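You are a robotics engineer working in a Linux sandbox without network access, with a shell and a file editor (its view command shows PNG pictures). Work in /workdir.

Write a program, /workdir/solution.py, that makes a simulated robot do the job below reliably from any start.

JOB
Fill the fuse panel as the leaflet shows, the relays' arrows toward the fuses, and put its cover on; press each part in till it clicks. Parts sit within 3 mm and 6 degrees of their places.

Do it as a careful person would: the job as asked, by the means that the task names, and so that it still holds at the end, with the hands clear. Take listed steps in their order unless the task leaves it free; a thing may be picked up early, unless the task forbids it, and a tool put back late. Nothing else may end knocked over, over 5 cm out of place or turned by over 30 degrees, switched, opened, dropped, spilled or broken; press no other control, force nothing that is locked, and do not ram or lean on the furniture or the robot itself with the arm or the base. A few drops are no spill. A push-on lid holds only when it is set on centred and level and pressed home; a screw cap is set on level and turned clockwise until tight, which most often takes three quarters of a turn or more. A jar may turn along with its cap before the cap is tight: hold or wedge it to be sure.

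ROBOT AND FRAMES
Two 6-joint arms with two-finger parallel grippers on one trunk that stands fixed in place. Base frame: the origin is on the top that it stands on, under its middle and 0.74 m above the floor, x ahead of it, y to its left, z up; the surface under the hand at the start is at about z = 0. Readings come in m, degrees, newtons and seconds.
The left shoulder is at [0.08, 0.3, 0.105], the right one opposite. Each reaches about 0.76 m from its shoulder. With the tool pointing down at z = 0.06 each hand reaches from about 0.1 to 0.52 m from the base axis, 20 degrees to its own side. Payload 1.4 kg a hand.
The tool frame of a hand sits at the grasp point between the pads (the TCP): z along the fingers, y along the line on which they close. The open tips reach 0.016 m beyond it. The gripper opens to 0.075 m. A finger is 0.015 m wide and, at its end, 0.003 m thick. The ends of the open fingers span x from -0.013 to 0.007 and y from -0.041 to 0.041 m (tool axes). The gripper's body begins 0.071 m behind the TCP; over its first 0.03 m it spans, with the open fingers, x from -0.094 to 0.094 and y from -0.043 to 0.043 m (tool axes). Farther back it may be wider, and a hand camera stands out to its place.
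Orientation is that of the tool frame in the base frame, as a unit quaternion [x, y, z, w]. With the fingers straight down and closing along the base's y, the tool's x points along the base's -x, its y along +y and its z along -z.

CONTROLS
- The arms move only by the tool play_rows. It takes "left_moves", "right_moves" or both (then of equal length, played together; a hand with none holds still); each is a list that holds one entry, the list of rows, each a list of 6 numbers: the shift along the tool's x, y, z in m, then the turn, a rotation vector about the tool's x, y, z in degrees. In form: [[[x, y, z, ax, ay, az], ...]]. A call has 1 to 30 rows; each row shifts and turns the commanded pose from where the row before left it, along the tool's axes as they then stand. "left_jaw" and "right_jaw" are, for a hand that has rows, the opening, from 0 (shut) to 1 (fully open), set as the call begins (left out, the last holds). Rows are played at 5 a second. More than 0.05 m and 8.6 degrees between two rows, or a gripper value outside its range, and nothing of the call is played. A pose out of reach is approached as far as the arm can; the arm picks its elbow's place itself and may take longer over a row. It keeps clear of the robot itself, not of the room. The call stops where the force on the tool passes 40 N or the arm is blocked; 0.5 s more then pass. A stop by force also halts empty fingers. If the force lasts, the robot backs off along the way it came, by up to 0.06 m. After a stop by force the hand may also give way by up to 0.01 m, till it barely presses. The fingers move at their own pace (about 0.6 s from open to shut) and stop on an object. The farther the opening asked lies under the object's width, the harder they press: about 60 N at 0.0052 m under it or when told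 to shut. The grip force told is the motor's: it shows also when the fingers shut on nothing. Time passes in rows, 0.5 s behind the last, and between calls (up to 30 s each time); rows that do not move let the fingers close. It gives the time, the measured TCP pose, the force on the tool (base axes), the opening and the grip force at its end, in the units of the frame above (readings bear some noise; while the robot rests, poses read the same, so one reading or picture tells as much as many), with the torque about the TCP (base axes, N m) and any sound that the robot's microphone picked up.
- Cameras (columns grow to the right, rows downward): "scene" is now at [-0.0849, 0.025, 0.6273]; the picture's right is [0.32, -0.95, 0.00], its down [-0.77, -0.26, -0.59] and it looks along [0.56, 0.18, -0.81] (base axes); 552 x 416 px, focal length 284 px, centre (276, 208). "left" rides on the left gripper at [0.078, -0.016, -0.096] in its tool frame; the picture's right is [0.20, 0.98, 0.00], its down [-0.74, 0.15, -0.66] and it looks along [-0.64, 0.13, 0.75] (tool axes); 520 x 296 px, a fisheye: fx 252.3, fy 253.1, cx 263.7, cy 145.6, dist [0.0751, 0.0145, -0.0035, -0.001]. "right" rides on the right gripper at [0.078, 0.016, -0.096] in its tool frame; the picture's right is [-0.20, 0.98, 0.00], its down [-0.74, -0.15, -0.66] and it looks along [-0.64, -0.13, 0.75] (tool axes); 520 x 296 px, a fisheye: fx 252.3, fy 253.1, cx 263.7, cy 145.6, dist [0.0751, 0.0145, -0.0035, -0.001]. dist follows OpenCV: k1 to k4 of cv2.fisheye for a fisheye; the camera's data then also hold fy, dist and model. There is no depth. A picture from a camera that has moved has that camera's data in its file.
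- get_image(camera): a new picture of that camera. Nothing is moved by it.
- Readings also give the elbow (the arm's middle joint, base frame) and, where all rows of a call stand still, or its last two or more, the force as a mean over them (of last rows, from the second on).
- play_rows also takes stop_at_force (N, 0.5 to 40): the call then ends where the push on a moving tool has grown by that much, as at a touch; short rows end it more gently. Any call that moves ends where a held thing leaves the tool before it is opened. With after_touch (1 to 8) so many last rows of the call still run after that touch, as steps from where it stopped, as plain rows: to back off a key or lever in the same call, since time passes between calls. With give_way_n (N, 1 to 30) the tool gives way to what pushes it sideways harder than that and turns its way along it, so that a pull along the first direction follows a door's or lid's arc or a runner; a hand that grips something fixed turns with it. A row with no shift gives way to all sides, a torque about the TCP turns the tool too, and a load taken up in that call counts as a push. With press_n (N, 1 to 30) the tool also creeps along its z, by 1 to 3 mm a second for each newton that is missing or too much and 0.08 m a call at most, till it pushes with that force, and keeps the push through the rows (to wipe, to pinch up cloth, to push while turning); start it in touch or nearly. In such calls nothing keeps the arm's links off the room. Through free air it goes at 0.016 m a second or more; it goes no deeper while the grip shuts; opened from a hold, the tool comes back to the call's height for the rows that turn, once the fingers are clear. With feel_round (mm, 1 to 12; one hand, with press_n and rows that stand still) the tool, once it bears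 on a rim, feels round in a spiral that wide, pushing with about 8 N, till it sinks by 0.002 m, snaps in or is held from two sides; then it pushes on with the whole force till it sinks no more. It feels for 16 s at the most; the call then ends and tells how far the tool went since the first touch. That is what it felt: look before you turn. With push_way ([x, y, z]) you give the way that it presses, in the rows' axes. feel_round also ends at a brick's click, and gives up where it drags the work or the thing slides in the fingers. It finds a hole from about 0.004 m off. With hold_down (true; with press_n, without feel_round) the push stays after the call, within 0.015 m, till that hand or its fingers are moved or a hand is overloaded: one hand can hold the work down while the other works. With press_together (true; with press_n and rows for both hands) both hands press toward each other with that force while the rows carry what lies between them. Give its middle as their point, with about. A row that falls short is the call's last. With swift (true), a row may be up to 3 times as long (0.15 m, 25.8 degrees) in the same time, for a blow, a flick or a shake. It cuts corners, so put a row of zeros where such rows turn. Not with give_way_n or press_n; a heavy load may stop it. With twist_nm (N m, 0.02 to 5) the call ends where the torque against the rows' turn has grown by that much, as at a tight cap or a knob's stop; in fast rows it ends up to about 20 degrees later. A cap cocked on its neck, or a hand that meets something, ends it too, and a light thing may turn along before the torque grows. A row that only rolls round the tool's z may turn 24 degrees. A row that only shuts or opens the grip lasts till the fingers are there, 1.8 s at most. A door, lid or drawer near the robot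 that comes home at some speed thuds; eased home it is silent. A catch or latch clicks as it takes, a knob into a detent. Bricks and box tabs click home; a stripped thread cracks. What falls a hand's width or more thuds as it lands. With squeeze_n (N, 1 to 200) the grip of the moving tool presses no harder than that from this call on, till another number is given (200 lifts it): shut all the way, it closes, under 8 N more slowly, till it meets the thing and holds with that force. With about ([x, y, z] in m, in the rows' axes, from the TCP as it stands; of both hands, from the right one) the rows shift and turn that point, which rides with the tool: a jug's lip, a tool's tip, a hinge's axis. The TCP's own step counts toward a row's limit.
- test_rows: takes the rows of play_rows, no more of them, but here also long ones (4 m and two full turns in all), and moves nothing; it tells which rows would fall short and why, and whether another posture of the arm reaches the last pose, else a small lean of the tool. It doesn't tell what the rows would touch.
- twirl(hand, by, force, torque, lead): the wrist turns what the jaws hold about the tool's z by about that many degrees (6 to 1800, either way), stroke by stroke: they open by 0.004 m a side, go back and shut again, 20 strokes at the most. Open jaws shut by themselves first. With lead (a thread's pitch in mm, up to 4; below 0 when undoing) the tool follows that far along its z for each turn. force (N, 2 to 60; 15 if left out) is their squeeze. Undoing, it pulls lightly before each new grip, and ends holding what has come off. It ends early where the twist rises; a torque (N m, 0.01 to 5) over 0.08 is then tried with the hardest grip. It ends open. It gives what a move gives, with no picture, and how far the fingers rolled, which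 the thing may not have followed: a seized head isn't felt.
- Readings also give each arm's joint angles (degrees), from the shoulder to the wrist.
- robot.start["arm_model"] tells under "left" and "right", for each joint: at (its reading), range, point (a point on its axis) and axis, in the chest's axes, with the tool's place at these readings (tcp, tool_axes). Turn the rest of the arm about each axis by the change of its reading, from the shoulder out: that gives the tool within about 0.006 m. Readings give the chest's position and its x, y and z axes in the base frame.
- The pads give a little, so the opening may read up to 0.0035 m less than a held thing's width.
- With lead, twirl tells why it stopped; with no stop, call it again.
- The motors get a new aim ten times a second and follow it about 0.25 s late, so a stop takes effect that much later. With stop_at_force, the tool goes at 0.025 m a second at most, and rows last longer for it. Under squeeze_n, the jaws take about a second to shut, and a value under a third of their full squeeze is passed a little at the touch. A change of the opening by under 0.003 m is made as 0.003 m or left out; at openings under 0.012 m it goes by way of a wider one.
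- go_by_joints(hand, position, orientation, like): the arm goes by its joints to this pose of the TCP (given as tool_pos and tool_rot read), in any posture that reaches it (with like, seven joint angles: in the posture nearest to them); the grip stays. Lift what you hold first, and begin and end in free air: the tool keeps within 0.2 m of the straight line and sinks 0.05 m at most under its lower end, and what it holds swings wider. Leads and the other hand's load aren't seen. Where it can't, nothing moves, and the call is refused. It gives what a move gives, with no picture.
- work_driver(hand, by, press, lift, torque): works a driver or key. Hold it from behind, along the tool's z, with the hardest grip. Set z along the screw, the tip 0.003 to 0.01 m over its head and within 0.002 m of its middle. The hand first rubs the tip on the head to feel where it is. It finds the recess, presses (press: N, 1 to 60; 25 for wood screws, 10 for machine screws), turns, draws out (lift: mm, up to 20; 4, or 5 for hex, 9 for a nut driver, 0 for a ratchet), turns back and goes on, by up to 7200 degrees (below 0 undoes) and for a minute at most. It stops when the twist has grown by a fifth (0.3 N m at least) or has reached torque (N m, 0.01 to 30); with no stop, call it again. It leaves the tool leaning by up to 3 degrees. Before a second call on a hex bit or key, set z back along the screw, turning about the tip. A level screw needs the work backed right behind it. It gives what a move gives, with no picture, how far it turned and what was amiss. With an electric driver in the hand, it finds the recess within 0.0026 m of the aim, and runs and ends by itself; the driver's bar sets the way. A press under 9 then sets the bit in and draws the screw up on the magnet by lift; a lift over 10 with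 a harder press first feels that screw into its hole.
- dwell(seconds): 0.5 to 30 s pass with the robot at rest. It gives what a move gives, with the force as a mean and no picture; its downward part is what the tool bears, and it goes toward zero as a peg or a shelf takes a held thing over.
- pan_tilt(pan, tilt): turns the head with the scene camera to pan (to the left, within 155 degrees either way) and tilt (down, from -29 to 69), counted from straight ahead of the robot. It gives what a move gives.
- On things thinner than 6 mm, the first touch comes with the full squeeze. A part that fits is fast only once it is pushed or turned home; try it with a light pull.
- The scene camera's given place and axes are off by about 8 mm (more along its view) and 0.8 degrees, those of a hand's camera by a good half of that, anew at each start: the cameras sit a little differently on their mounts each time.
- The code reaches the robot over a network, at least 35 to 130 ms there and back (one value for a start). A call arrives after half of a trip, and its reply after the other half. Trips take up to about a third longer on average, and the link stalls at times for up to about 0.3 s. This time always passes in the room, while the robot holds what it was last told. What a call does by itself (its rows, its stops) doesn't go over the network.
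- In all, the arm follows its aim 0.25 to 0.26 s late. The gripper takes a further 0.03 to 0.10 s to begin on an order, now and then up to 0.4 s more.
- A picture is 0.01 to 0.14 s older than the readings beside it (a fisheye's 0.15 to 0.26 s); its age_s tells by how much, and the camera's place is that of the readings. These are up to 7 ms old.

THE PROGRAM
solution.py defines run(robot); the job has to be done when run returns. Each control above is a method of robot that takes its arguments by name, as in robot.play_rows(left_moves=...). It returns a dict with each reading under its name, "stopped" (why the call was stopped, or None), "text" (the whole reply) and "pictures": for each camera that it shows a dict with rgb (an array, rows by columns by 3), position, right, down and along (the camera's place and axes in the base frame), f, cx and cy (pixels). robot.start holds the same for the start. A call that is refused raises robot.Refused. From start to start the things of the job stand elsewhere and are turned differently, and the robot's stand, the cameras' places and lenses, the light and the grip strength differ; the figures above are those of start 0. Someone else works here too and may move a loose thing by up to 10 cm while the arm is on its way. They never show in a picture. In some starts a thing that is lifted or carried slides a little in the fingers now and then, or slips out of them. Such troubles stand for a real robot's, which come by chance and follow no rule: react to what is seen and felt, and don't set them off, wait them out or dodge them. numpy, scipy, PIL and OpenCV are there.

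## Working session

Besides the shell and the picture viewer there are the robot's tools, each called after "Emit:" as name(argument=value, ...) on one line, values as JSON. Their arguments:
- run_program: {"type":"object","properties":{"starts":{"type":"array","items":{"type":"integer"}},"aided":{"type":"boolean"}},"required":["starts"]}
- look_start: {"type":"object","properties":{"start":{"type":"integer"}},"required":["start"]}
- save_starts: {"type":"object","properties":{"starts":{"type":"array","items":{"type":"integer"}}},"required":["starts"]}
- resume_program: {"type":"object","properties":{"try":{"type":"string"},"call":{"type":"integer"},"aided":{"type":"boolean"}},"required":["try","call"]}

Start 0 reads:
time: 0.0
left_tool_pos: [0.3973, 0.2935, 0.1144]
left_tool_rot: [-0.002, 1.0, -0.007, -0.006]
left_wrist_force: [-0.3, 0.4, 0.5]
left_torque: [-0.02, -0.02, 0.01]
left_opening: 0.0749
left_grasp_force: 0.1
left_joint angles: [0.6, 25.2, 0.0, 76.2, 79.3, 89.2, 0.8]
left_elbow: [0.192, 0.299, 0.3441]
right_tool_pos: [0.3979, -0.2936, 0.1216]
right_tool_rot: [0.002, 1.0, 0.006, -0.011]
right_wrist_force: [0.3, 0.3, -0.8]
right_torque: [0.02, -0.05, 0.02]
right_opening: 0.0749
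right_grasp_force: 0.0
right_joint angles: [0.6, 25.9, 0.0, 73.6, 81.7, 89.2, 0.8]
right_elbow: [0.1951, -0.2988, 0.3419]
chest position: [-0.0, -0.0001, 0.105]
chest axes: [[1.0, 0.0, 0.0], [0.0, 1.0, 0.0], [0.0, 0.0, 1.0]]
head pan, tilt: [18.4, 54.1]
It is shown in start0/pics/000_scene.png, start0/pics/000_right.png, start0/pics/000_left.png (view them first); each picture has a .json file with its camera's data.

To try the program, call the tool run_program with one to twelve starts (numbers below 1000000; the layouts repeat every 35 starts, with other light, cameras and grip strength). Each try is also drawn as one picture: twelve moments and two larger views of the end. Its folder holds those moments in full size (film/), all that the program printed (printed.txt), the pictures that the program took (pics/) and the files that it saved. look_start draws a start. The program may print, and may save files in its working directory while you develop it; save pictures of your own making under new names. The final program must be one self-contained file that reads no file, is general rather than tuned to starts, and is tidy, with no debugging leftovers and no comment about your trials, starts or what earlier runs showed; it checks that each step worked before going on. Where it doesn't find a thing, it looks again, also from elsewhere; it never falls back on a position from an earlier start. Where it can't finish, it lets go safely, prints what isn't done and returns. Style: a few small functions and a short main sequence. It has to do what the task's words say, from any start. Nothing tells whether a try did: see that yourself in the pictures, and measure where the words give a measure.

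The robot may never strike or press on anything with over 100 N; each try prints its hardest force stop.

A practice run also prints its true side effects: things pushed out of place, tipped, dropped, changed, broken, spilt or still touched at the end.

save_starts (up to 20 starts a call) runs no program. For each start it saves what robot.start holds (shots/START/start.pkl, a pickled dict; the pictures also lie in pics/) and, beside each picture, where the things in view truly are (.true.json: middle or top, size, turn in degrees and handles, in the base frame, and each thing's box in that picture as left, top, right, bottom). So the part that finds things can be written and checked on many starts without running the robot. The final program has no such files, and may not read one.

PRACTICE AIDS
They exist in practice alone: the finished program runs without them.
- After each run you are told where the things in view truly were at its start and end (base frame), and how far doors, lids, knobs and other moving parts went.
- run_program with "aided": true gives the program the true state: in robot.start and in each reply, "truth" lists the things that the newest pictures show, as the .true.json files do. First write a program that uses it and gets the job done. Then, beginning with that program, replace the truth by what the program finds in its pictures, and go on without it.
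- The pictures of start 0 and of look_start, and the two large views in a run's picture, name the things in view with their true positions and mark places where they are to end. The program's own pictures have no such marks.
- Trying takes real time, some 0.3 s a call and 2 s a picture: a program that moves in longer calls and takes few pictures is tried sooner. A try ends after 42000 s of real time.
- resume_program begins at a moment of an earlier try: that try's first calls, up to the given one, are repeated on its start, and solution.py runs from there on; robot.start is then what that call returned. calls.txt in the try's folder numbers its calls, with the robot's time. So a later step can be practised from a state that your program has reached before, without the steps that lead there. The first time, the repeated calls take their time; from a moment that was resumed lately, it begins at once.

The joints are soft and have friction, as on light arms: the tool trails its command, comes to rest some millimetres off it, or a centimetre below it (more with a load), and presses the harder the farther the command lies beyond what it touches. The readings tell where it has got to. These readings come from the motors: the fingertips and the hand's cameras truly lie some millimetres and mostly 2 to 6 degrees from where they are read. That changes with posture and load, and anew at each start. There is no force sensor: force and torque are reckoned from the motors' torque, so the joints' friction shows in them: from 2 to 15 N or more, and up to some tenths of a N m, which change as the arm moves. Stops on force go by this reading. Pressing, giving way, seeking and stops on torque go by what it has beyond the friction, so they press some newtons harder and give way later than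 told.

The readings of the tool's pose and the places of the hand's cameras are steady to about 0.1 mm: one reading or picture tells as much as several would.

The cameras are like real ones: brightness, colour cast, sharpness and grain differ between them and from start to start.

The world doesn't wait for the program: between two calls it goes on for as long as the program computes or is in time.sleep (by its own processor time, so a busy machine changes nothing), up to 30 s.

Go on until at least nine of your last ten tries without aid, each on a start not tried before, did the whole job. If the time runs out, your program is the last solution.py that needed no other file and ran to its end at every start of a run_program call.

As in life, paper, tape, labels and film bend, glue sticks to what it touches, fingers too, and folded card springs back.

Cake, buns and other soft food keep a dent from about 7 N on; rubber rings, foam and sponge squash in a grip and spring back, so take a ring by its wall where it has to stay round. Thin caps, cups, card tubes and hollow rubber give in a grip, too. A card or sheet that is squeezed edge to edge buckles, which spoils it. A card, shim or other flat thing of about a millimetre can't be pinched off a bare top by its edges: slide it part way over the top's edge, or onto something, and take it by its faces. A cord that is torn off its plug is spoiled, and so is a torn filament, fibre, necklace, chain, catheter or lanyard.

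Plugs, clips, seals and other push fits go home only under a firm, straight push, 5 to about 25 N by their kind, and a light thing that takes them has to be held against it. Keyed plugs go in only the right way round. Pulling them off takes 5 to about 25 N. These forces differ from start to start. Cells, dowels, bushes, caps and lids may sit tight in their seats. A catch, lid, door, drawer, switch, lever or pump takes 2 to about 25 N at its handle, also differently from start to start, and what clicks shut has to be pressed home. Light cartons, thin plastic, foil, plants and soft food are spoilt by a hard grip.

```bash
cd /workdir; ls -laR . | head -50; for f in start0/pics/*.json; do echo $f; cat $f; echo; done; nproc; free -g; python3 -c "import cv2, numpy, scipy; print(cv2.__version__, numpy.__version__, scipy.__version__)"
```

```text
.:
total 16
drwxr-xr-x  4 agent agent 4096 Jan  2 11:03 .
drwxr-xr-x 22 root  root  4096 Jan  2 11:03 ..
drwxr-xr-x  2 agent agent 4096 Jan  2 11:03 pics
drwxr-xr-x  3 agent agent 4096 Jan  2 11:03 start0

./pics:
total 8
drwxr-xr-x 2 agent agent 4096 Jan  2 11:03 .
drwxr-xr-x 4 agent agent 4096 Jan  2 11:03 ..

./start0:
total 12
drwxr-xr-x 3 agent agent 4096 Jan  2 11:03 .
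drwxr-xr-x 4 agent agent 4096 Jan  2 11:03 ..
drwxr-xr-x 2 agent agent 4096 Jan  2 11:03 pics

./start0/pics:
total 852
drwxr-xr-x 2 agent agent   4096 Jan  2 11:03 .
drwxr-xr-x 3 agent agent   4096 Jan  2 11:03 ..
-rw-r--r-- 1 agent agent    275 Jan  1  1970 000_left.json
-rw-r--r-- 1 agent agent 219922 Jan  1  1970 000_left.png
-rw-r--r-- 1 agent agent    275 Jan  1  1970 000_right.json
-rw-r--r-- 1 agent agent 234458 Jan  1  1970 000_right.png
-rw-r--r-- 1 agent agent    198 Jan  1  1970 000_scene.json
-rw-r--r-- 1 agent agent 392560 Jan  1  1970 000_scene.png
start0/pics/000_left.json
{"position": [0.3205, 0.2772, 0.2122], "right": [-0.2065, 0.9784, -0.0103], "down": [0.7457, 0.1641, 0.6456], "along": [0.6334, 0.1256, -0.7636], "f": 252.3, "cx": 263.7, "cy": 145.6, "fy": 253.1, "dist": [0.0751, 0.0145, -0.0035, -0.001], "model": "fisheye", "age_s": 0.246}
start0/pics/000_right.json
{"position": [0.3219, -0.2782, 0.2192], "right": [0.208, 0.9781, 0.0087], "down": [0.7519, -0.1656, 0.6382], "along": [0.6257, -0.1262, -0.7698], "f": 252.3, "cx": 263.7, "cy": 145.6, "fy": 253.1, "dist": [0.0751, 0.0145, -0.0035, -0.001], "model": "fisheye", "age_s": 0.237}
start0/pics/000_scene.json
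{"position": [-0.0849, 0.025, 0.6273], "right": [0.3151, -0.9491, 0.0], "down": [-0.7687, -0.2552, -0.5866], "along": [0.5567, 0.1848, -0.8099], "f": 284.1, "cx": 276.0, "cy": 208.0, "age_s": 0.023}
2
               total        used        free      shared  buff/cache   available
Mem:               3           0           3           0           0           3
Swap:              0           0           0
4.12.0 2.3.5 1.16.1
```

View /workdir/start0/pics/000_scene.png

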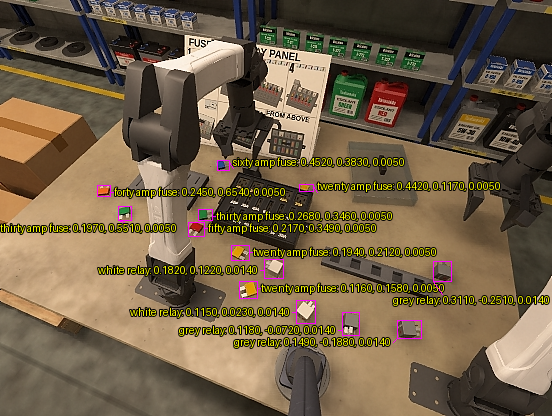

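View /workdir/start0/pics/000_right.png

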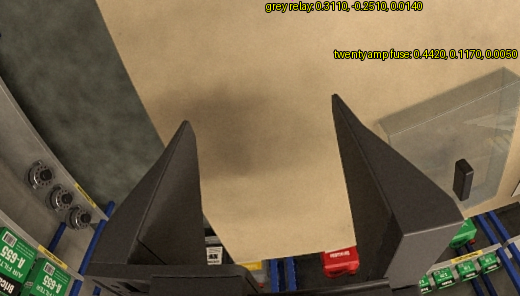

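View /workdir/start0/pics/000_left.png

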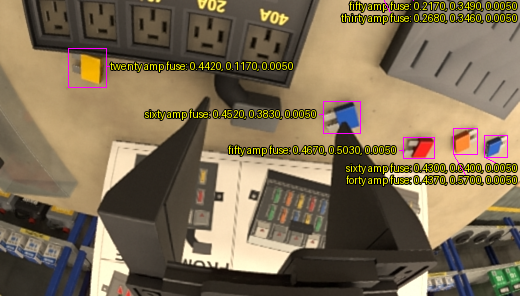

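Emit:
save_starts(starts=[0,1,2,3,4,5,6,7,8,9,10,11,12,13,14,15,16,17,18,19])

```text
shots/0: start.pkl, pics/000_scene.true.json, pics/000_right.true.json, pics/000_left.true.json
shots/1: start.pkl, pics/000_scene.true.json, pics/000_right.true.json, pics/000_left.true.json
shots/2: start.pkl, pics/000_scene.true.json, pics/000_right.true.json, pics/000_left.true.json
shots/3: start.pkl, pics/000_scene.true.json, pics/000_right.true.json, pics/000_left.true.json
shots/4: start.pkl, pics/000_scene.true.json, pics/000_right.true.json, pics/000_left.true.json
shots/5: start.pkl, pics/000_scene.true.json, pics/000_right.true.json, pics/000_left.true.json
shots/6: start.pkl, pics/000_scene.true.json, pics/000_right.true.json, pics/000_left.true.json
shots/7: start.pkl, pics/000_scene.true.json, pics/000_right.true.json, pics/000_left.true.json
shots/8: start.pkl, pics/000_scene.true.json, pics/000_right.true.json, pics/000_left.true.json
shots/9: start.pkl, pics/000_scene.true.json, pics/000_right.true.json, pics/000_left.true.json
shots/10: start.pkl, pics/000_scene.true.json, pics/000_right.true.json, pics/000_left.true.json
shots/11: start.pkl, pics/000_scene.true.json, pics/000_right.true.json, pics/000_left.true.json
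shots/12: start.pkl, pics/000_scene.true.json, pics/000_right.true.json, pics/000_left.true.json
shots/13: start.pkl, pics/000_scene.true.json, pics/000_right.true.json, pics/000_left.true.json
shots/14: start.pkl, pics/000_scene.true.json, pics/000_right.true.json, pics/000_left.true.json
shots/15: start.pkl, pics/000_scene.true.json, pics/000_right.true.json, pics/000_left.true.json
shots/16: start.pkl, pics/000_scene.true.json, pics/000_right.true.json, pics/000_left.true.json
shots/17: start.pkl, pics/000_scene.true.json, pics/000_right.true.json, pics/000_left.true.json
shots/18: start.pkl, pics/000_scene.true.json, pics/000_right.true.json, pics/000_left.true.json
shots/19: start.pkl, pics/000_scene.true.json, pics/000_right.true.json, pics/000_left.true.json
```

Emit:
look_start(start=1)

```text
time: 0.0
left_tool_pos: [0.3978, 0.2939, 0.1142]
left_tool_rot: [-0.002, 1.0, -0.006, -0.005]
left_wrist_force: [0.1, -0.1, -1.1]
left_torque: [-0.01, -0.05, -0.02]
left_opening: 0.075
left_grasp_force: 0.0
left_joint angles: [0.6, 25.2, 0.0, 76.3, 79.1, 89.3, 0.8]
left_elbow: [0.1919, 0.2989, 0.344]
right_tool_pos: [0.3974, -0.294, 0.1214]
right_tool_rot: [0.002, 1.0, 0.004, -0.012]
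right_wrist_force: [-0.6, 0.0, 0.1]
right_torque: [0.04, 0.0, -0.02]
right_opening: 0.075
right_grasp_force: 0.0
right_joint angles: [0.6, 26.0, 0.0, 73.6, 81.8, 89.5, 0.8]
right_elbow: [0.1961, -0.299, 0.342]
chest position: [-0.0001, 0.0001, 0.1051]
chest axes: [[1.0, 0.0, 0.0], [0.0, 1.0, 0.0], [0.0, 0.0, 1.0]]
head pan, tilt: [-21.3, 63.9]
pictures: runs/002_start1/pics/000_scene.png, runs/002_start1/pics/000_right.png, runs/002_start1/pics/000_left.png
```

```bash
cd /workdir; ls shots/0 shots/0/pics; for f in shots/0/pics/*.true.json; do echo $f; cat $f; echo; done; python3 -c "
import pickle
d=pickle.load(open('shots/0/start.pkl','rb'))
for k,v in d.items():
    if k=='pictures':
        for c,p in v.items(): print(c,{a:(b if a!='rgb' else b.shape) for a,b in p.items()})
    else: print(k,repr(v))
"
```

```text
shots/0:
pics
start.pkl

shots/0/pics:
000_left.json
000_left.png
000_left.true.json
000_right.json
000_right.png
000_right.true.json
000_scene.json
000_scene.png
000_scene.true.json
shots/0/pics/000_left.true.json
{"time_s": 0.0, "things": [{"name": "fifty amp fuse", "centre": [0.217, 0.349, 0.005], "size": [0.009, 0.029, 0.034], "yaw": 175.0, "tilt": 90, "foot_top_z": [0.0, 0.009], "box": [374, -162, 452, -105]}, {"name": "thirty amp fuse", "centre": [0.268, 0.346, 0.005], "size": [0.009, 0.029, 0.034], "yaw": -58.0, "tilt": 90, "foot_top_z": [0.0, 0.009], "box": [356, -118, 425, -52]}, {"name": "twenty amp fuse", "centre": [0.194, 0.212, 0.005], "size": [0.009, 0.029, 0.034], "yaw": -99.0, "tilt": 90, "foot_top_z": [0.0, 0.009]}, {"name": "sixty amp fuse", "centre": [0.43, 0.64, 0.005], "size": [0.009, 0.029, 0.034], "yaw": 133.0, "tilt": 90, "foot_top_z": [0.0, 0.009], "box": [484, 135, 507, 157]}, {"name": "forty amp fuse", "centre": [0.245, 0.654, 0.005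], "size": [0.009, 0.029, 0.034], "yaw": 28.0, "tilt": 90, "foot_top_z": [0.0, 0.009]}, {"name": "twenty amp fuse", "centre": [0.442, 0.117, 0.005], "size": [0.009, 0.029, 0.034], "yaw": -100.0, "tilt": 90, "foot_top_z": [0.0, 0.009], "box": [68, 48, 106, 87]}, {"name": "sixty amp fuse", "centre": [0.452, 0.383, 0.005], "size": [0.009, 0.029, 0.034], "yaw": -52.0, "tilt": 90, "foot_top_z": [0.0, 0.009], "box": [323, 101, 360, 133]}, {"name": "fifty amp fuse", "centre": [0.467, 0.503, 0.005], "size": [0.009, 0.029, 0.034], "yaw": -77.0, "tilt": 90, "foot_top_z": [0.0, 0.009], "box": [403, 137, 434, 158]}, {"name": "twenty amp fuse", "centre": [0.116, 0.158, 0.005], "size": [0.009, 0.029, 0.034], "yaw": 129.0, "tilt": 90, "foot_top_z": [0.0, 0.009]}, {"name": "forty amp fuse", "centre": [0.437, 0.57, 0.005], "size": [0.009, 0.029, 0.034], "yaw": 137.0, "tilt": 90, "foot_top_z": [0.0, 0.009], "box": [453, 128, 477, 154]}, {"name": "thirty amp fuse", "centre": [0.197, 0.551, 0.005], "size": [0.009, 0.029, 0.034], "yaw": -142.0, "tilt": 90, "foot_top_z": [0.0, 0.009]}, {"name": "grey relay", "centre": [0.311, -0.251, 0.014], "size": [0.028, 0.028, 0.038], "yaw": 2.0, "tilt": 90, "foot_top_z": [0.0, 0.028]}, {"name": "white relay", "centre": [0.115, 0.023, 0.014], "size": [0.028, 0.028, 0.038], "yaw": -19.0, "tilt": 90, "foot_top_z": [0.0, 0.028]}, {"name": "grey relay", "centre": [0.149, -0.188, 0.014], "size": [0.028, 0.028, 0.038], "yaw": -74.0, "tilt": 90, "foot_top_z": [0.0, 0.028]}, {"name": "grey relay", "centre": [0.118, -0.072, 0.014], "size": [0.028, 0.028, 0.038], "yaw": -173.0, "tilt": 90, "foot_top_z": [0.0, 0.028]}, {"name": "white relay", "centre": [0.182, 0.122, 0.014], "size": [0.028, 0.028, 0.038], "yaw": 82.0, "tilt": 90, "foot_top_z": [0.0, 0.028]}]}
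shots/0/pics/000_right.true.json
{"time_s": 0.0, "things": [{"name": "fifty amp fuse", "centre": [0.217, 0.349, 0.005], "size": [0.009, 0.029, 0.034], "yaw": 175.0, "tilt": 90, "foot_top_z": [0.0, 0.009]}, {"name": "thirty amp fuse", "centre": [0.268, 0.346, 0.005], "size": [0.009, 0.029, 0.034], "yaw": -58.0, "tilt": 90, "foot_top_z": [0.0, 0.009]}, {"name": "twenty amp fuse", "centre": [0.194, 0.212, 0.005], "size": [0.009, 0.029, 0.034], "yaw": -99.0, "tilt": 90, "foot_top_z": [0.0, 0.009]}, {"name": "sixty amp fuse", "centre": [0.43, 0.64, 0.005], "size": [0.009, 0.029, 0.034], "yaw": 133.0, "tilt": 90, "foot_top_z": [0.0, 0.009]}, {"name": "forty amp fuse", "centre": [0.245, 0.654, 0.005], "size": [0.009, 0.029, 0.034], "yaw": 28.0, "tilt": 90, "foot_top_z": [0.0, 0.009]}, {"name": "twenty amp fuse", "centre": [0.442, 0.117, 0.005], "size": [0.009, 0.029, 0.034], "yaw": -100.0, "tilt": 90, "foot_top_z": [0.0, 0.009], "box": [557, 41, 577, 73]}, {"name": "sixty amp fuse", "centre": [0.452, 0.383, 0.005], "size": [0.009, 0.029, 0.034], "yaw": -52.0, "tilt": 90, "foot_top_z": [0.0, 0.009]}, {"name": "fifty amp fuse", "centre": [0.467, 0.503, 0.005], "size": [0.009, 0.029, 0.034], "yaw": -77.0, "tilt": 90, "foot_top_z": [0.0, 0.009]}, {"name": "twenty amp fuse", "centre": [0.116, 0.158, 0.005], "size": [0.009, 0.029, 0.034], "yaw": 129.0, "tilt": 90, "foot_top_z": [0.0, 0.009]}, {"name": "forty amp fuse", "centre": [0.437, 0.57, 0.005], "size": [0.009, 0.029, 0.034], "yaw": 137.0, "tilt": 90, "foot_top_z": [0.0, 0.009]}, {"name": "thirty amp fuse", "centre": [0.197, 0.551, 0.005], "size": [0.009, 0.029, 0.034], "yaw": -142.0, "tilt": 90, "foot_top_z": [0.0, 0.009]}, {"name": "grey relay", "centre": [0.311, -0.251, 0.014], "size": [0.028, 0.028, 0.038], "yaw": 2.0, "tilt":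 90, "foot_top_z": [0.0, 0.028], "box": [266, -99, 318, -34]}, {"name": "white relay", "centre": [0.115, 0.023, 0.014], "size": [0.028, 0.028, 0.038], "yaw": -19.0, "tilt": 90, "foot_top_z": [0.0, 0.028]}, {"name": "grey relay", "centre": [0.149, -0.188, 0.014], "size": [0.028, 0.028, 0.038], "yaw": -74.0, "tilt": 90, "foot_top_z": [0.0, 0.028]}, {"name": "grey relay", "centre": [0.118, -0.072, 0.014], "size": [0.028, 0.028, 0.038], "yaw": -173.0, "tilt": 90, "foot_top_z": [0.0, 0.028]}, {"name": "white relay", "centre": [0.182, 0.122, 0.014], "size": [0.028, 0.028, 0.038], "yaw": 82.0, "tilt": 90, "foot_top_z": [0.0, 0.028]}]}
shots/0/pics/000_scene.true.json
{"time_s": 0.0, "things": [{"name": "fifty amp fuse", "centre": [0.217, 0.349, 0.005], "size": [0.009, 0.029, 0.034], "yaw": 175.0, "tilt": 90, "foot_top_z": [0.0, 0.009], "box": [188, 222, 204, 236]}, {"name": "thirty amp fuse", "centre": [0.268, 0.346, 0.005], "size": [0.009, 0.029, 0.034], "yaw": -58.0, "tilt": 90, "foot_top_z": [0.0, 0.009], "box": [198, 209, 212, 220]}, {"name": "twenty amp fuse", "centre": [0.194, 0.212, 0.005], "size": [0.009, 0.029, 0.034], "yaw": -99.0, "tilt": 90, "foot_top_z": [0.0, 0.009], "box": [231, 245, 249, 260]}, {"name": "sixty amp fuse", "centre": [0.43, 0.64, 0.005], "size": [0.009, 0.029, 0.034], "yaw": 133.0, "tilt": 90, "foot_top_z": [0.0, 0.009]}, {"name": "forty amp fuse", "centre": [0.245, 0.654, 0.005], "size": [0.009, 0.029, 0.034], "yaw": 28.0, "tilt": 90, "foot_top_z": [0.0, 0.009], "box": [97, 185, 110, 196]}, {"name": "twenty amp fuse", "centre": [0.442, 0.117, 0.005], "size": [0.009, 0.029, 0.034], "yaw": -100.0, "tilt": 90, "foot_top_z": [0.0, 0.009], "box": [299, 184, 313, 191]}, {"name": "sixty amp fuse", "centre": [0.452, 0.383, 0.005], "size": [0.009, 0.029, 0.034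], "yaw": -52.0, "tilt": 90, "foot_top_z": [0.0, 0.009], "box": [217, 160, 229, 170]}, {"name": "fifty amp fuse", "centre": [0.467, 0.503, 0.005], "size": [0.009, 0.029, 0.034], "yaw": -77.0, "tilt": 90, "foot_top_z": [0.0, 0.009]}, {"name": "twenty amp fuse", "centre": [0.116, 0.158, 0.005], "size": [0.009, 0.029, 0.034], "yaw": 129.0, "tilt": 90, "foot_top_z": [0.0, 0.009], "box": [239, 281, 257, 298]}, {"name": "forty amp fuse", "centre": [0.437, 0.57, 0.005], "size": [0.009, 0.029, 0.034], "yaw": 137.0, "tilt": 90, "foot_top_z": [0.0, 0.009]}, {"name": "thirty amp fuse", "centre": [0.197, 0.551, 0.005], "size": [0.009, 0.029, 0.034], "yaw": -142.0, "tilt": 90, "foot_top_z": [0.0, 0.009], "box": [118, 206, 131, 220]}, {"name": "grey relay", "centre": [0.311, -0.251, 0.014], "size": [0.028, 0.028, 0.038], "yaw": 2.0, "tilt": 90, "foot_top_z": [0.0, 0.028], "box": [433, 261, 451, 281]}, {"name": "white relay", "centre": [0.115, 0.023, 0.014], "size": [0.028, 0.028, 0.038], "yaw": -19.0, "tilt": 90, "foot_top_z": [0.0, 0.028], "box": [296, 300, 315, 323]}, {"name": "grey relay", "centre": [0.149, -0.188, 0.014], "size": [0.028, 0.028, 0.038], "yaw": -74.0, "tilt": 90, "foot_top_z": [0.0, 0.028], "box": [397, 320, 421, 338]}, {"name": "grey relay", "centre": [0.118, -0.072, 0.014], "size": [0.028, 0.028, 0.038], "yaw": -173.0, "tilt": 90, "foot_top_z": [0.0, 0.028], "box": [342, 312, 359, 335]}, {"name": "white relay", "centre": [0.182, 0.122, 0.014], "size": [0.028, 0.028, 0.038], "yaw": 82.0, "tilt": 90, "foot_top_z": [0.0, 0.028], "box": [264, 259, 283, 278]}]}
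stopped None
text 'time: 0.0\nleft_tool_pos: [0.3973, 0.2935, 0.1144]\nleft_tool_rot: [-0.002, 1.0, -0.007, -0.006]\nleft_wrist_force: [-0.3, 0.4, 0.5]\nleft_torque: [-0.02, -0.02, 0.01]\nleft_opening: 0.0749\nleft_grasp_force: 0.1\nleft_joint angles: [0.6, 25.2, 0.0, 76.2, 79.3, 89.2, 0.8]\nleft_elbow: [0.192, 0.299, 0.3441]\nright_tool_pos: [0.3979, -0.2936, 0.1216]\nright_tool_rot: [0.002, 1.0, 0.006, -0.011]\nright_wrist_force: [0.3, 0.3, -0.8]\nright_torque: [0.02, -0.05, 0.02]\nright_opening: 0.0749\nright_grasp_force: 0.0\nright_joint angles: [0.6, 25.9, 0.0, 73.6, 81.7, 89.2, 0.8]\nright_elbow: [0.1951, -0.2988, 0.3419]\nchest position: [-0.0, -0.0001, 0.105]\nchest axes: [[1.0, 0.0, 0.0], [0.0, 1.0, 0.0], [0.0, 0.0, 1.0]]\nhead pan, tilt: [18.4, 54.1]'
time 0.0
left_tool_pos [0.3973, 0.2935, 0.1144]
left_tool_rot [-0.002, 1.0, -0.007, -0.006]
left_wrist_force [-0.3, 0.4, 0.5]
left_torque [-0.02, -0.02, 0.01]
left_opening 0.0749
left_grasp_force 0.1
left_joint angles [0.6, 25.2, 0.0, 76.2, 79.3, 89.2, 0.8]
left_elbow [0.192, 0.299, 0.3441]
right_tool_pos [0.3979, -0.2936, 0.1216]
right_tool_rot [0.002, 1.0, 0.006, -0.011]
right_wrist_force [0.3, 0.3, -0.8]
right_torque [0.02, -0.05, 0.02]
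right_opening 0.0749
right_grasp_force 0.0
right_joint angles [0.6, 25.9, 0.0, 73.6, 81.7, 89.2, 0.8]
right_elbow [0.1951, -0.2988, 0.3419]
chest position [-0.0, -0.0001, 0.105]
chest axes [[1.0, 0.0, 0.0], [0.0, 1.0, 0.0], [0.0, 0.0, 1.0]]
head pan, tilt [18.4, 54.1]
scene {'position': array([-0.0849,  0.025 ,  0.6273]), 'right': array([ 0.3151, -0.9491,  0.    ]), 'down': array([-0.7687, -0.2552, -0.5866]), 'along': array([ 0.5567,  0.1848, -0.8099]), 'f': 284.1, 'cx': 276.0, 'cy': 208.0, 'age_s': 0.023, 'rgb': (416, 552, 3)}
right {'position': array([ 0.3219, -0.2782,  0.2192]), 'right': array([0.208 , 0.9781, 0.0087]), 'down': array([ 0.7519, -0.1656,  0.6382]), 'along': array([ 0.6257, -0.1262, -0.7698]), 'f': 252.3, 'cx': 263.7, 'cy': 145.6, 'fy': 253.1, 'dist': array([ 0.0751,  0.0145, -0.0035, -0.001 ]), 'model': 'fisheye', 'age_s': 0.237, 'rgb': (296, 520, 3)}
left {'position': array([0.3205, 0.2772, 0.2122]), 'right': array([-0.2065,  0.9784, -0.0103]), 'down': array([0.7457, 0.1641, 0.6456]), 'along': array([ 0.6334,  0.1256, -0.7636]), 'f': 252.3, 'cx': 263.7, 'cy': 145.6, 'fy': 253.1, 'dist': array([ 0.0751,  0.0145, -0.0035, -0.001 ]), 'model': 'fisheye', 'age_s': 0.246, 'rgb': (296, 520, 3)}
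arm_model {'left': {'at': [0.61, 25.18, 0.0, 76.23, 79.26, 89.21, 0.84], 'range': [[-148.0, 173.0], [-88.0, 118.0], [0.0, 0.0], [2.0, 175.0], [-88.0, 88.0], [2.0, 178.0], [-118.0, 118.0]], 'point': [[0.06, 0.3, -0.0409], [0.08, 0.2998, 0.0], [0.08, 0.2998, 0.0], [0.1923, 0.2986, 0.2389], [0.4443, 0.2959, 0.2493], [0.483, 0.2955, 0.1748], [0.443, 0.2954, 0.14]], 'axis': [[0.0, 0.0, -1.0], [0.0107, 0.9999, 0.0], [0.0, 0.0, 0.0], [0.0107, 0.9999, 0.0], [0.0107, 0.9999, 0.0], [0.9999, -0.0107, -0.0118], [0.0119, 0.0136, 0.9998]], 'slides': [False, False, False, False, False, False, False], 'tcp': [0.3975, 0.2935, 0.0095], 'tool_axes': [[-0.9999, -0.0041, 0.012], [-0.0042, 0.9999, -0.0135], [-0.0119, -0.0136, -0.9998]]}, 'right': {'at': [0.58, 25.94, 0.0, 73.63, 81.67, 89.23, 0.82], 'range': [[-148.0, 173.0], [-88.0, 118.0], [0.0, 0.0], [2.0, 175.0], [-88.0, 88.0], [2.0, 178.0], [-118.0, 118.0]], 'point': [[0.06, -0.3, -0.0409], [0.08, -0.2998, 0.0], [0.08, -0.2998, 0.0], [0.1955, -0.2986, 0.2374], [0.447, -0.296, 0.2558], [0.4849, -0.2957, 0.181], [0.4447, -0.2956, 0.1466]], 'axis': [[0.0, 0.0, 1.0], [-0.0102, 0.9999, 0.0], [0.0, 0.0, 0.0], [-0.0102, 0.9999, 0.0], [-0.0102, 0.9999, 0.0], [-0.9997, -0.0102, 0.0218], [-0.0219, 0.0131, -0.9997]], 'slides': [False, False, False, False, False, False, False], 'tcp': [0.3978, -0.2937, 0.0166], 'tool_axes': [[-0.9998, 0.0042, 0.022], [0.0045, 0.9999, 0.013], [-0.0219, 0.0131, -0.9997]]}}
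```

View /workdir/runs/002_start1/pics/000_scene.png

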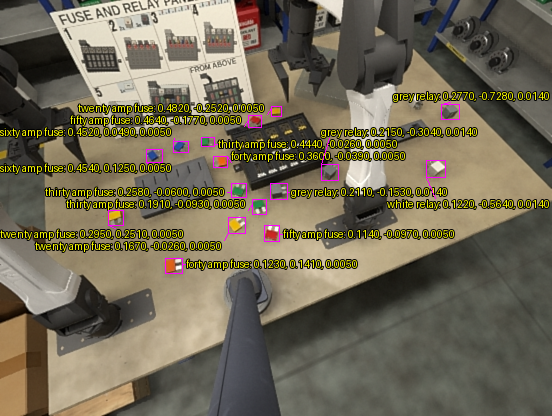

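```bash
cd /workdir; mkdir -p v; cat > /workdir/mont.py <<'E'
import sys, cv2, numpy as np
def mont(files, out, cols=2, s=1.0):
    ims=[cv2.imread(f) if isinstance(f,str) else f for f in files]
    ims=[cv2.resize(i,None,fx=s,fy=s,interpolation=cv2.INTER_CUBIC) for i in ims]
    h=max(i.shape[0] for i in ims); w=max(i.shape[1] for i in ims)
    rows=(len(ims)+cols-1)//cols
    M=np.zeros((rows*h,cols*w,3),np.uint8)
    for k,i in enumerate(ims):
        M[k//cols*h:k//cols*h+i.shape[0],k%cols*w:k%cols*w+i.shape[1]]=i
    cv2.imwrite(out,M)
if __name__=='__main__':
    mont(sys.argv[4:],sys.argv[1],int(sys.argv[2]),float(sys.argv[3]))
E
python3 mont.py v/a.png 3 1.2 shots/{0,1,2,3,4,5,6,7,8}/pics/000_scene.png; python3 mont.py v/b.png 1 3 shots/1/pics/000_scene.png
```

```text
(no output)
```

View /workdir/v/a.png

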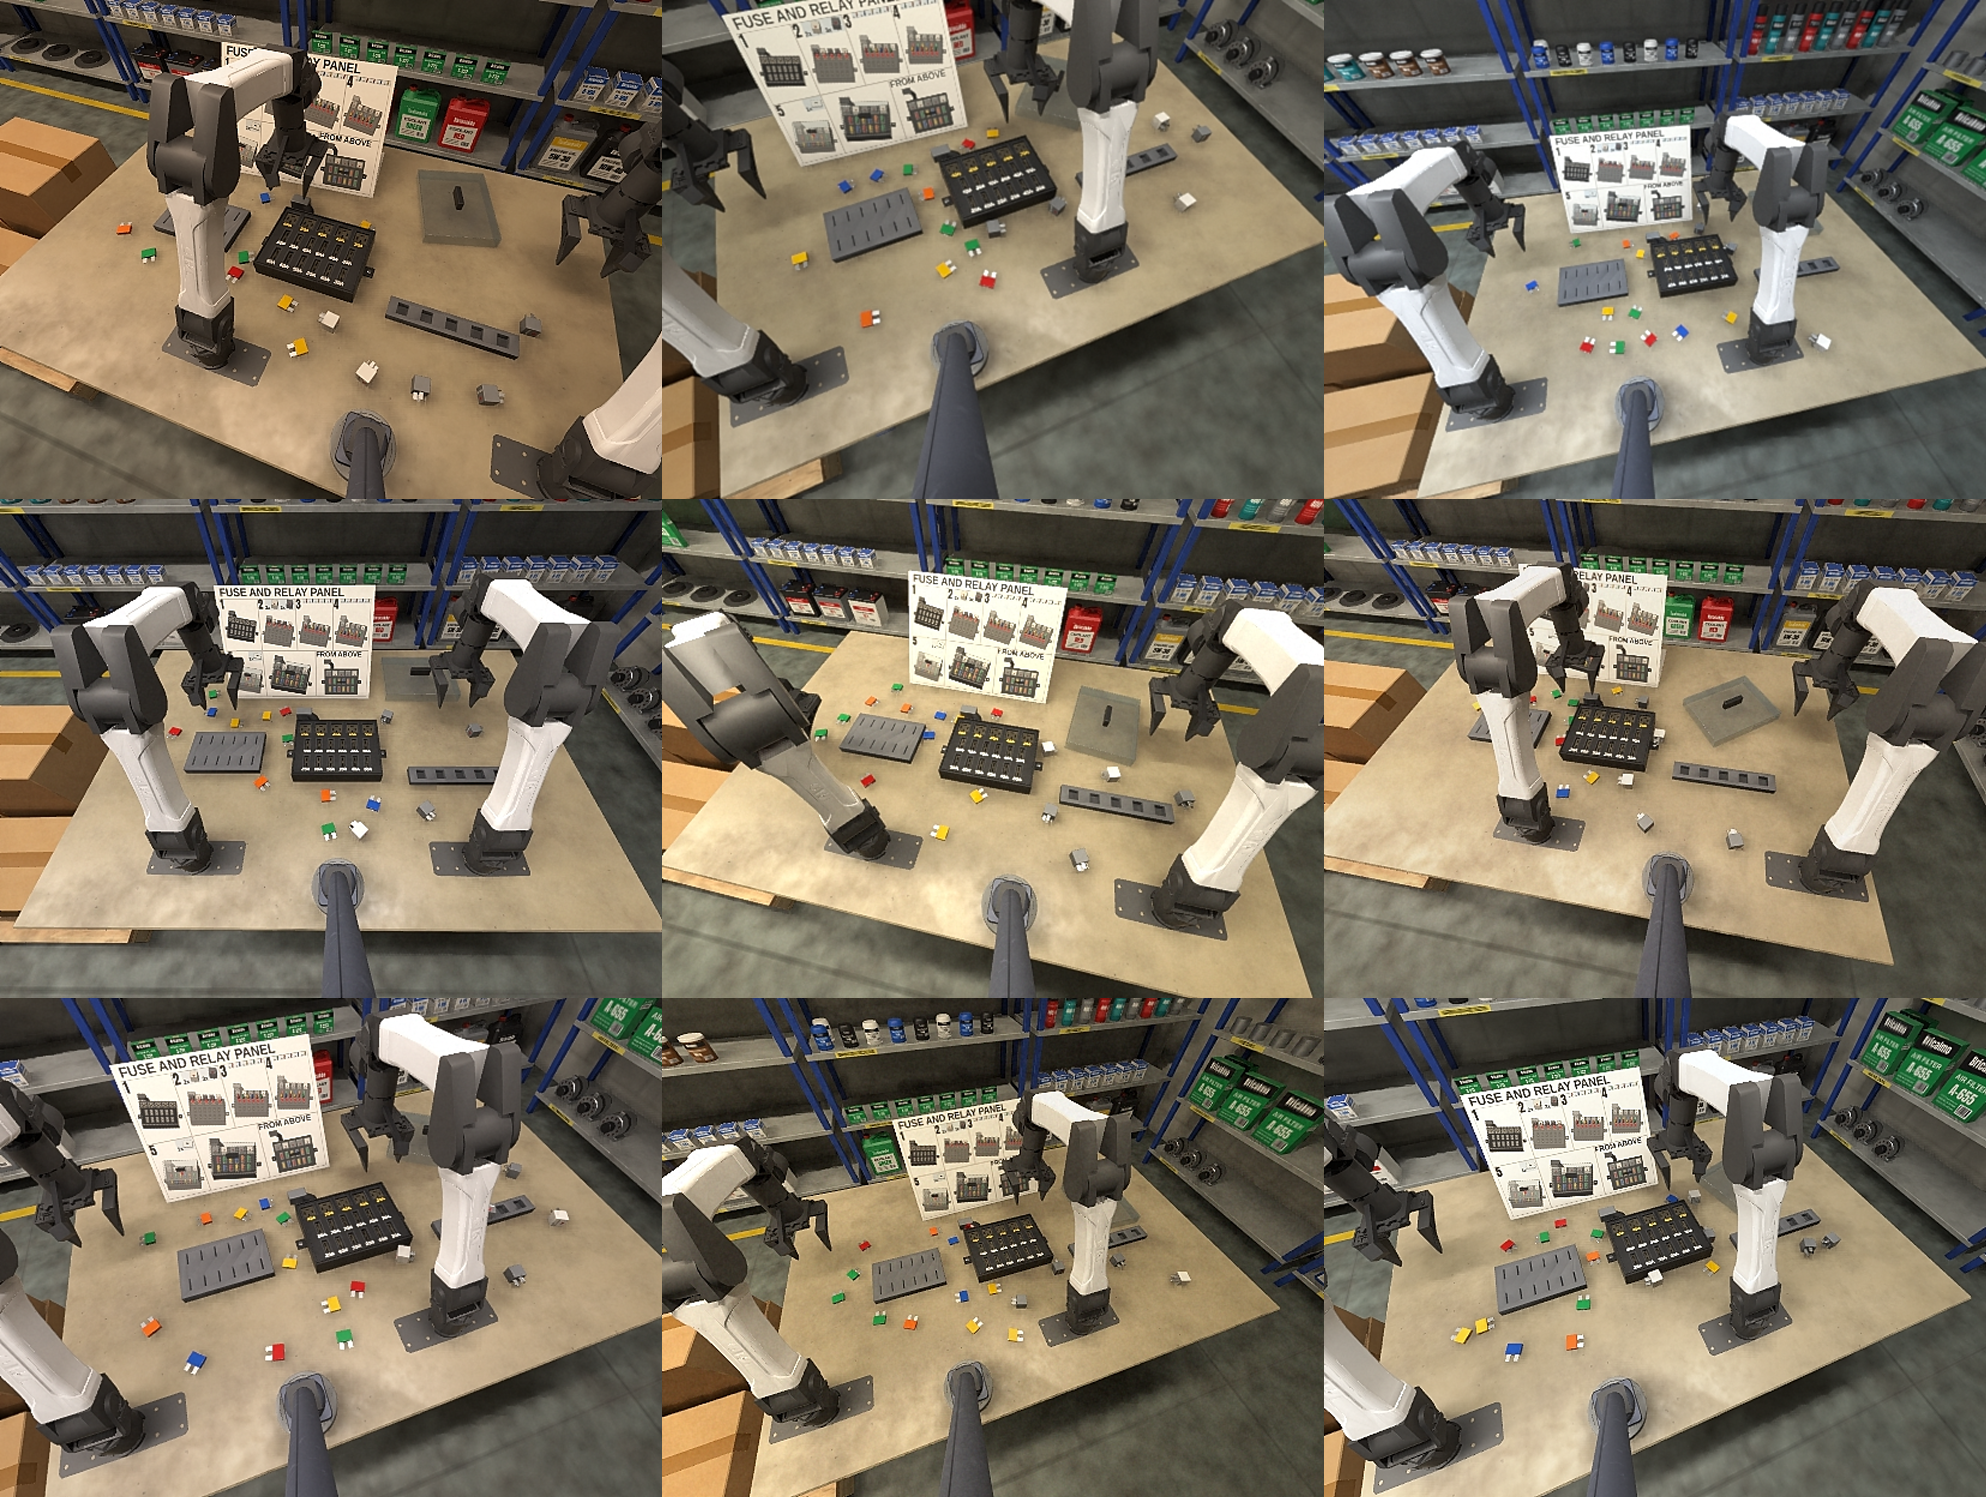

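View /workdir/v/b.png

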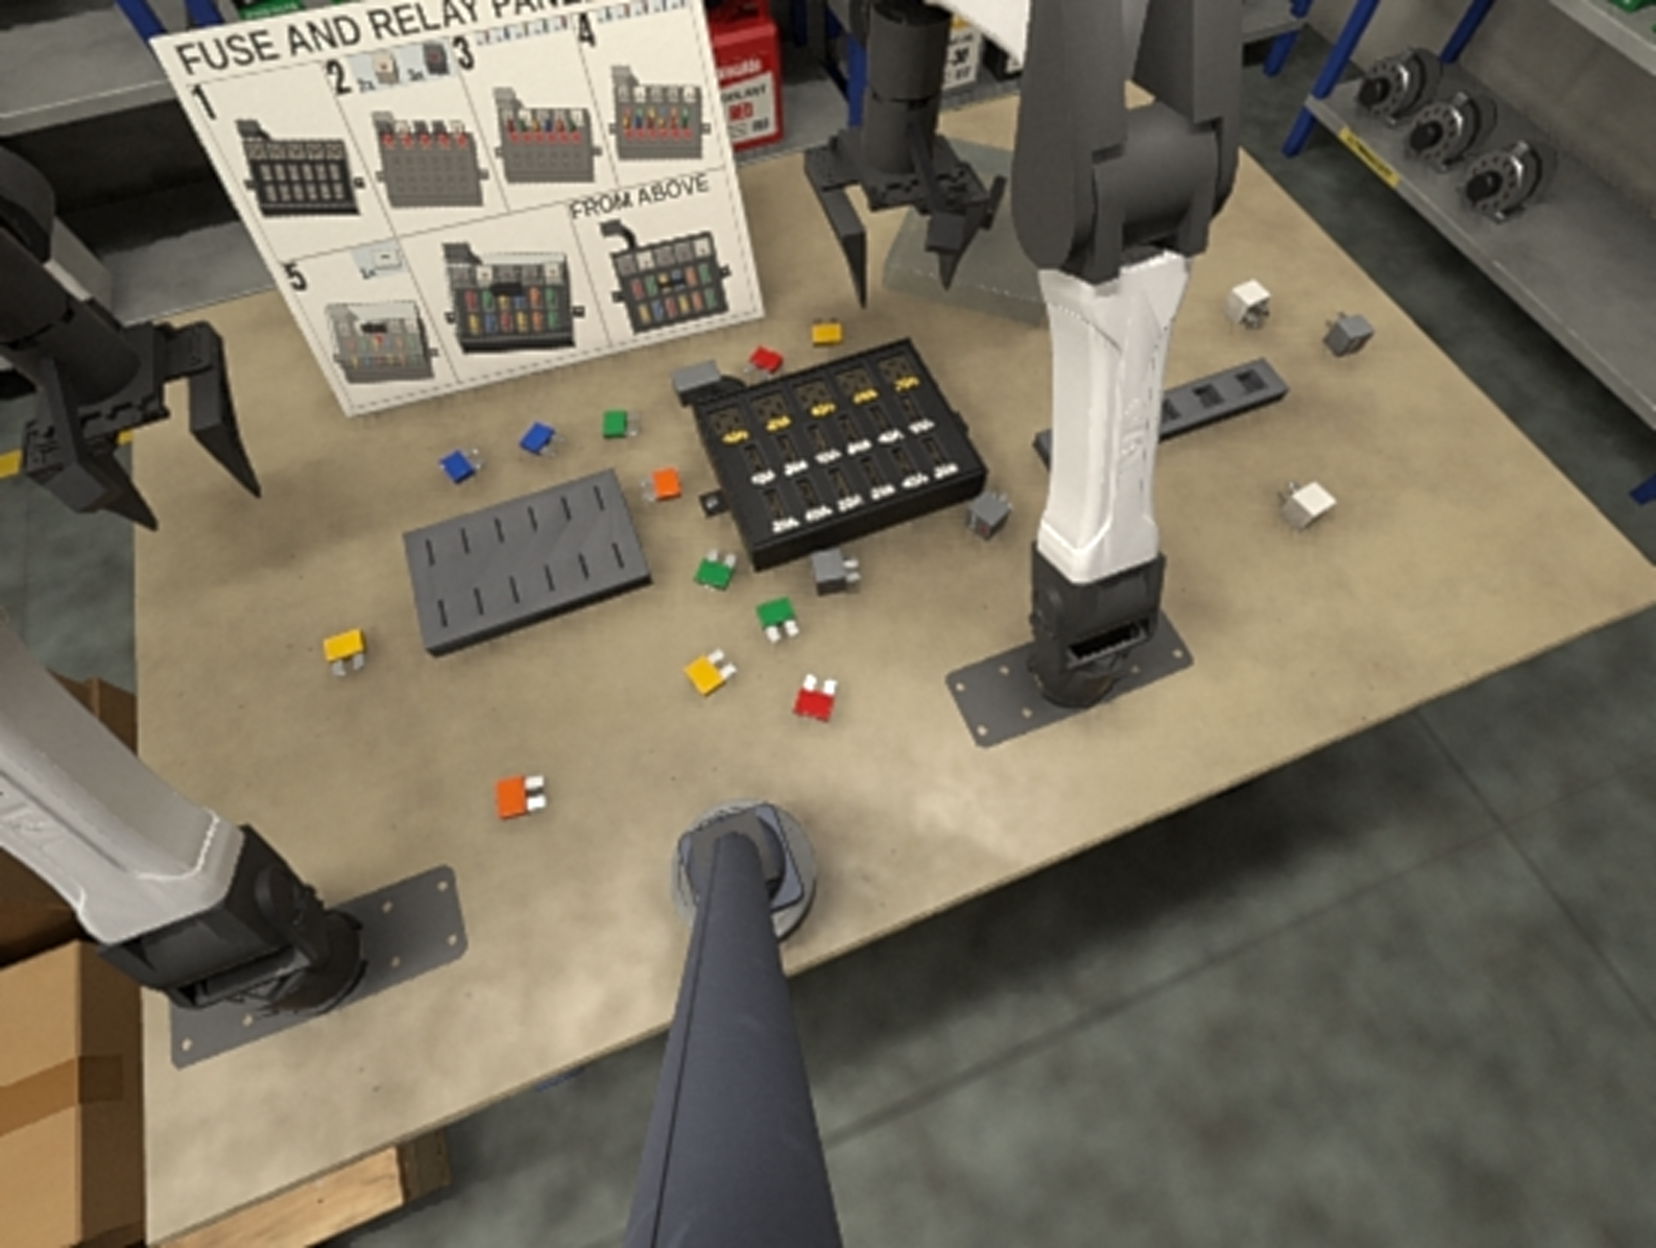

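Emit:
save_starts(starts=[20,21,22,23,24,25,26,27,28,29,30,31,32,33,34,35,36,37,38,39])

```text
shots/20: start.pkl, pics/000_scene.true.json, pics/000_right.true.json, pics/000_left.true.json
shots/21: start.pkl, pics/000_scene.true.json, pics/000_right.true.json, pics/000_left.true.json
shots/22: start.pkl, pics/000_scene.true.json, pics/000_right.true.json, pics/000_left.true.json
shots/23: start.pkl, pics/000_scene.true.json, pics/000_right.true.json, pics/000_left.true.json
shots/24: start.pkl, pics/000_scene.true.json, pics/000_right.true.json, pics/000_left.true.json
shots/25: start.pkl, pics/000_scene.true.json, pics/000_right.true.json, pics/000_left.true.json
shots/26: start.pkl, pics/000_scene.true.json, pics/000_right.true.json, pics/000_left.true.json
shots/27: start.pkl, pics/000_scene.true.json, pics/000_right.true.json, pics/000_left.true.json
shots/28: start.pkl, pics/000_scene.true.json, pics/000_right.true.json, pics/000_left.true.json
shots/29: start.pkl, pics/000_scene.true.json, pics/000_right.true.json, pics/000_left.true.json
shots/30: start.pkl, pics/000_scene.true.json, pics/000_right.true.json, pics/000_left.true.json
shots/31: start.pkl, pics/000_scene.true.json, pics/000_right.true.json, pics/000_left.true.json
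shots/32: start.pkl, pics/000_scene.true.json, pics/000_right.true.json, pics/000_left.true.json
shots/33: start.pkl, pics/000_scene.true.json, pics/000_right.true.json, pics/000_left.true.json
shots/34: start.pkl, pics/000_scene.true.json, pics/000_right.true.json, pics/000_left.true.json
shots/35: start.pkl, pics/000_scene.true.json, pics/000_right.true.json, pics/000_left.true.json
shots/36: start.pkl, pics/000_scene.true.json, pics/000_right.true.json, pics/000_left.true.json
shots/37: start.pkl, pics/000_scene.true.json, pics/000_right.true.json, pics/000_left.true.json
shots/38: start.pkl, pics/000_scene.true.json, pics/000_right.true.json, pics/000_left.true.json
shots/39: start.pkl, pics/000_scene.true.json, pics/000_right.true.json, pics/000_left.true.json
```

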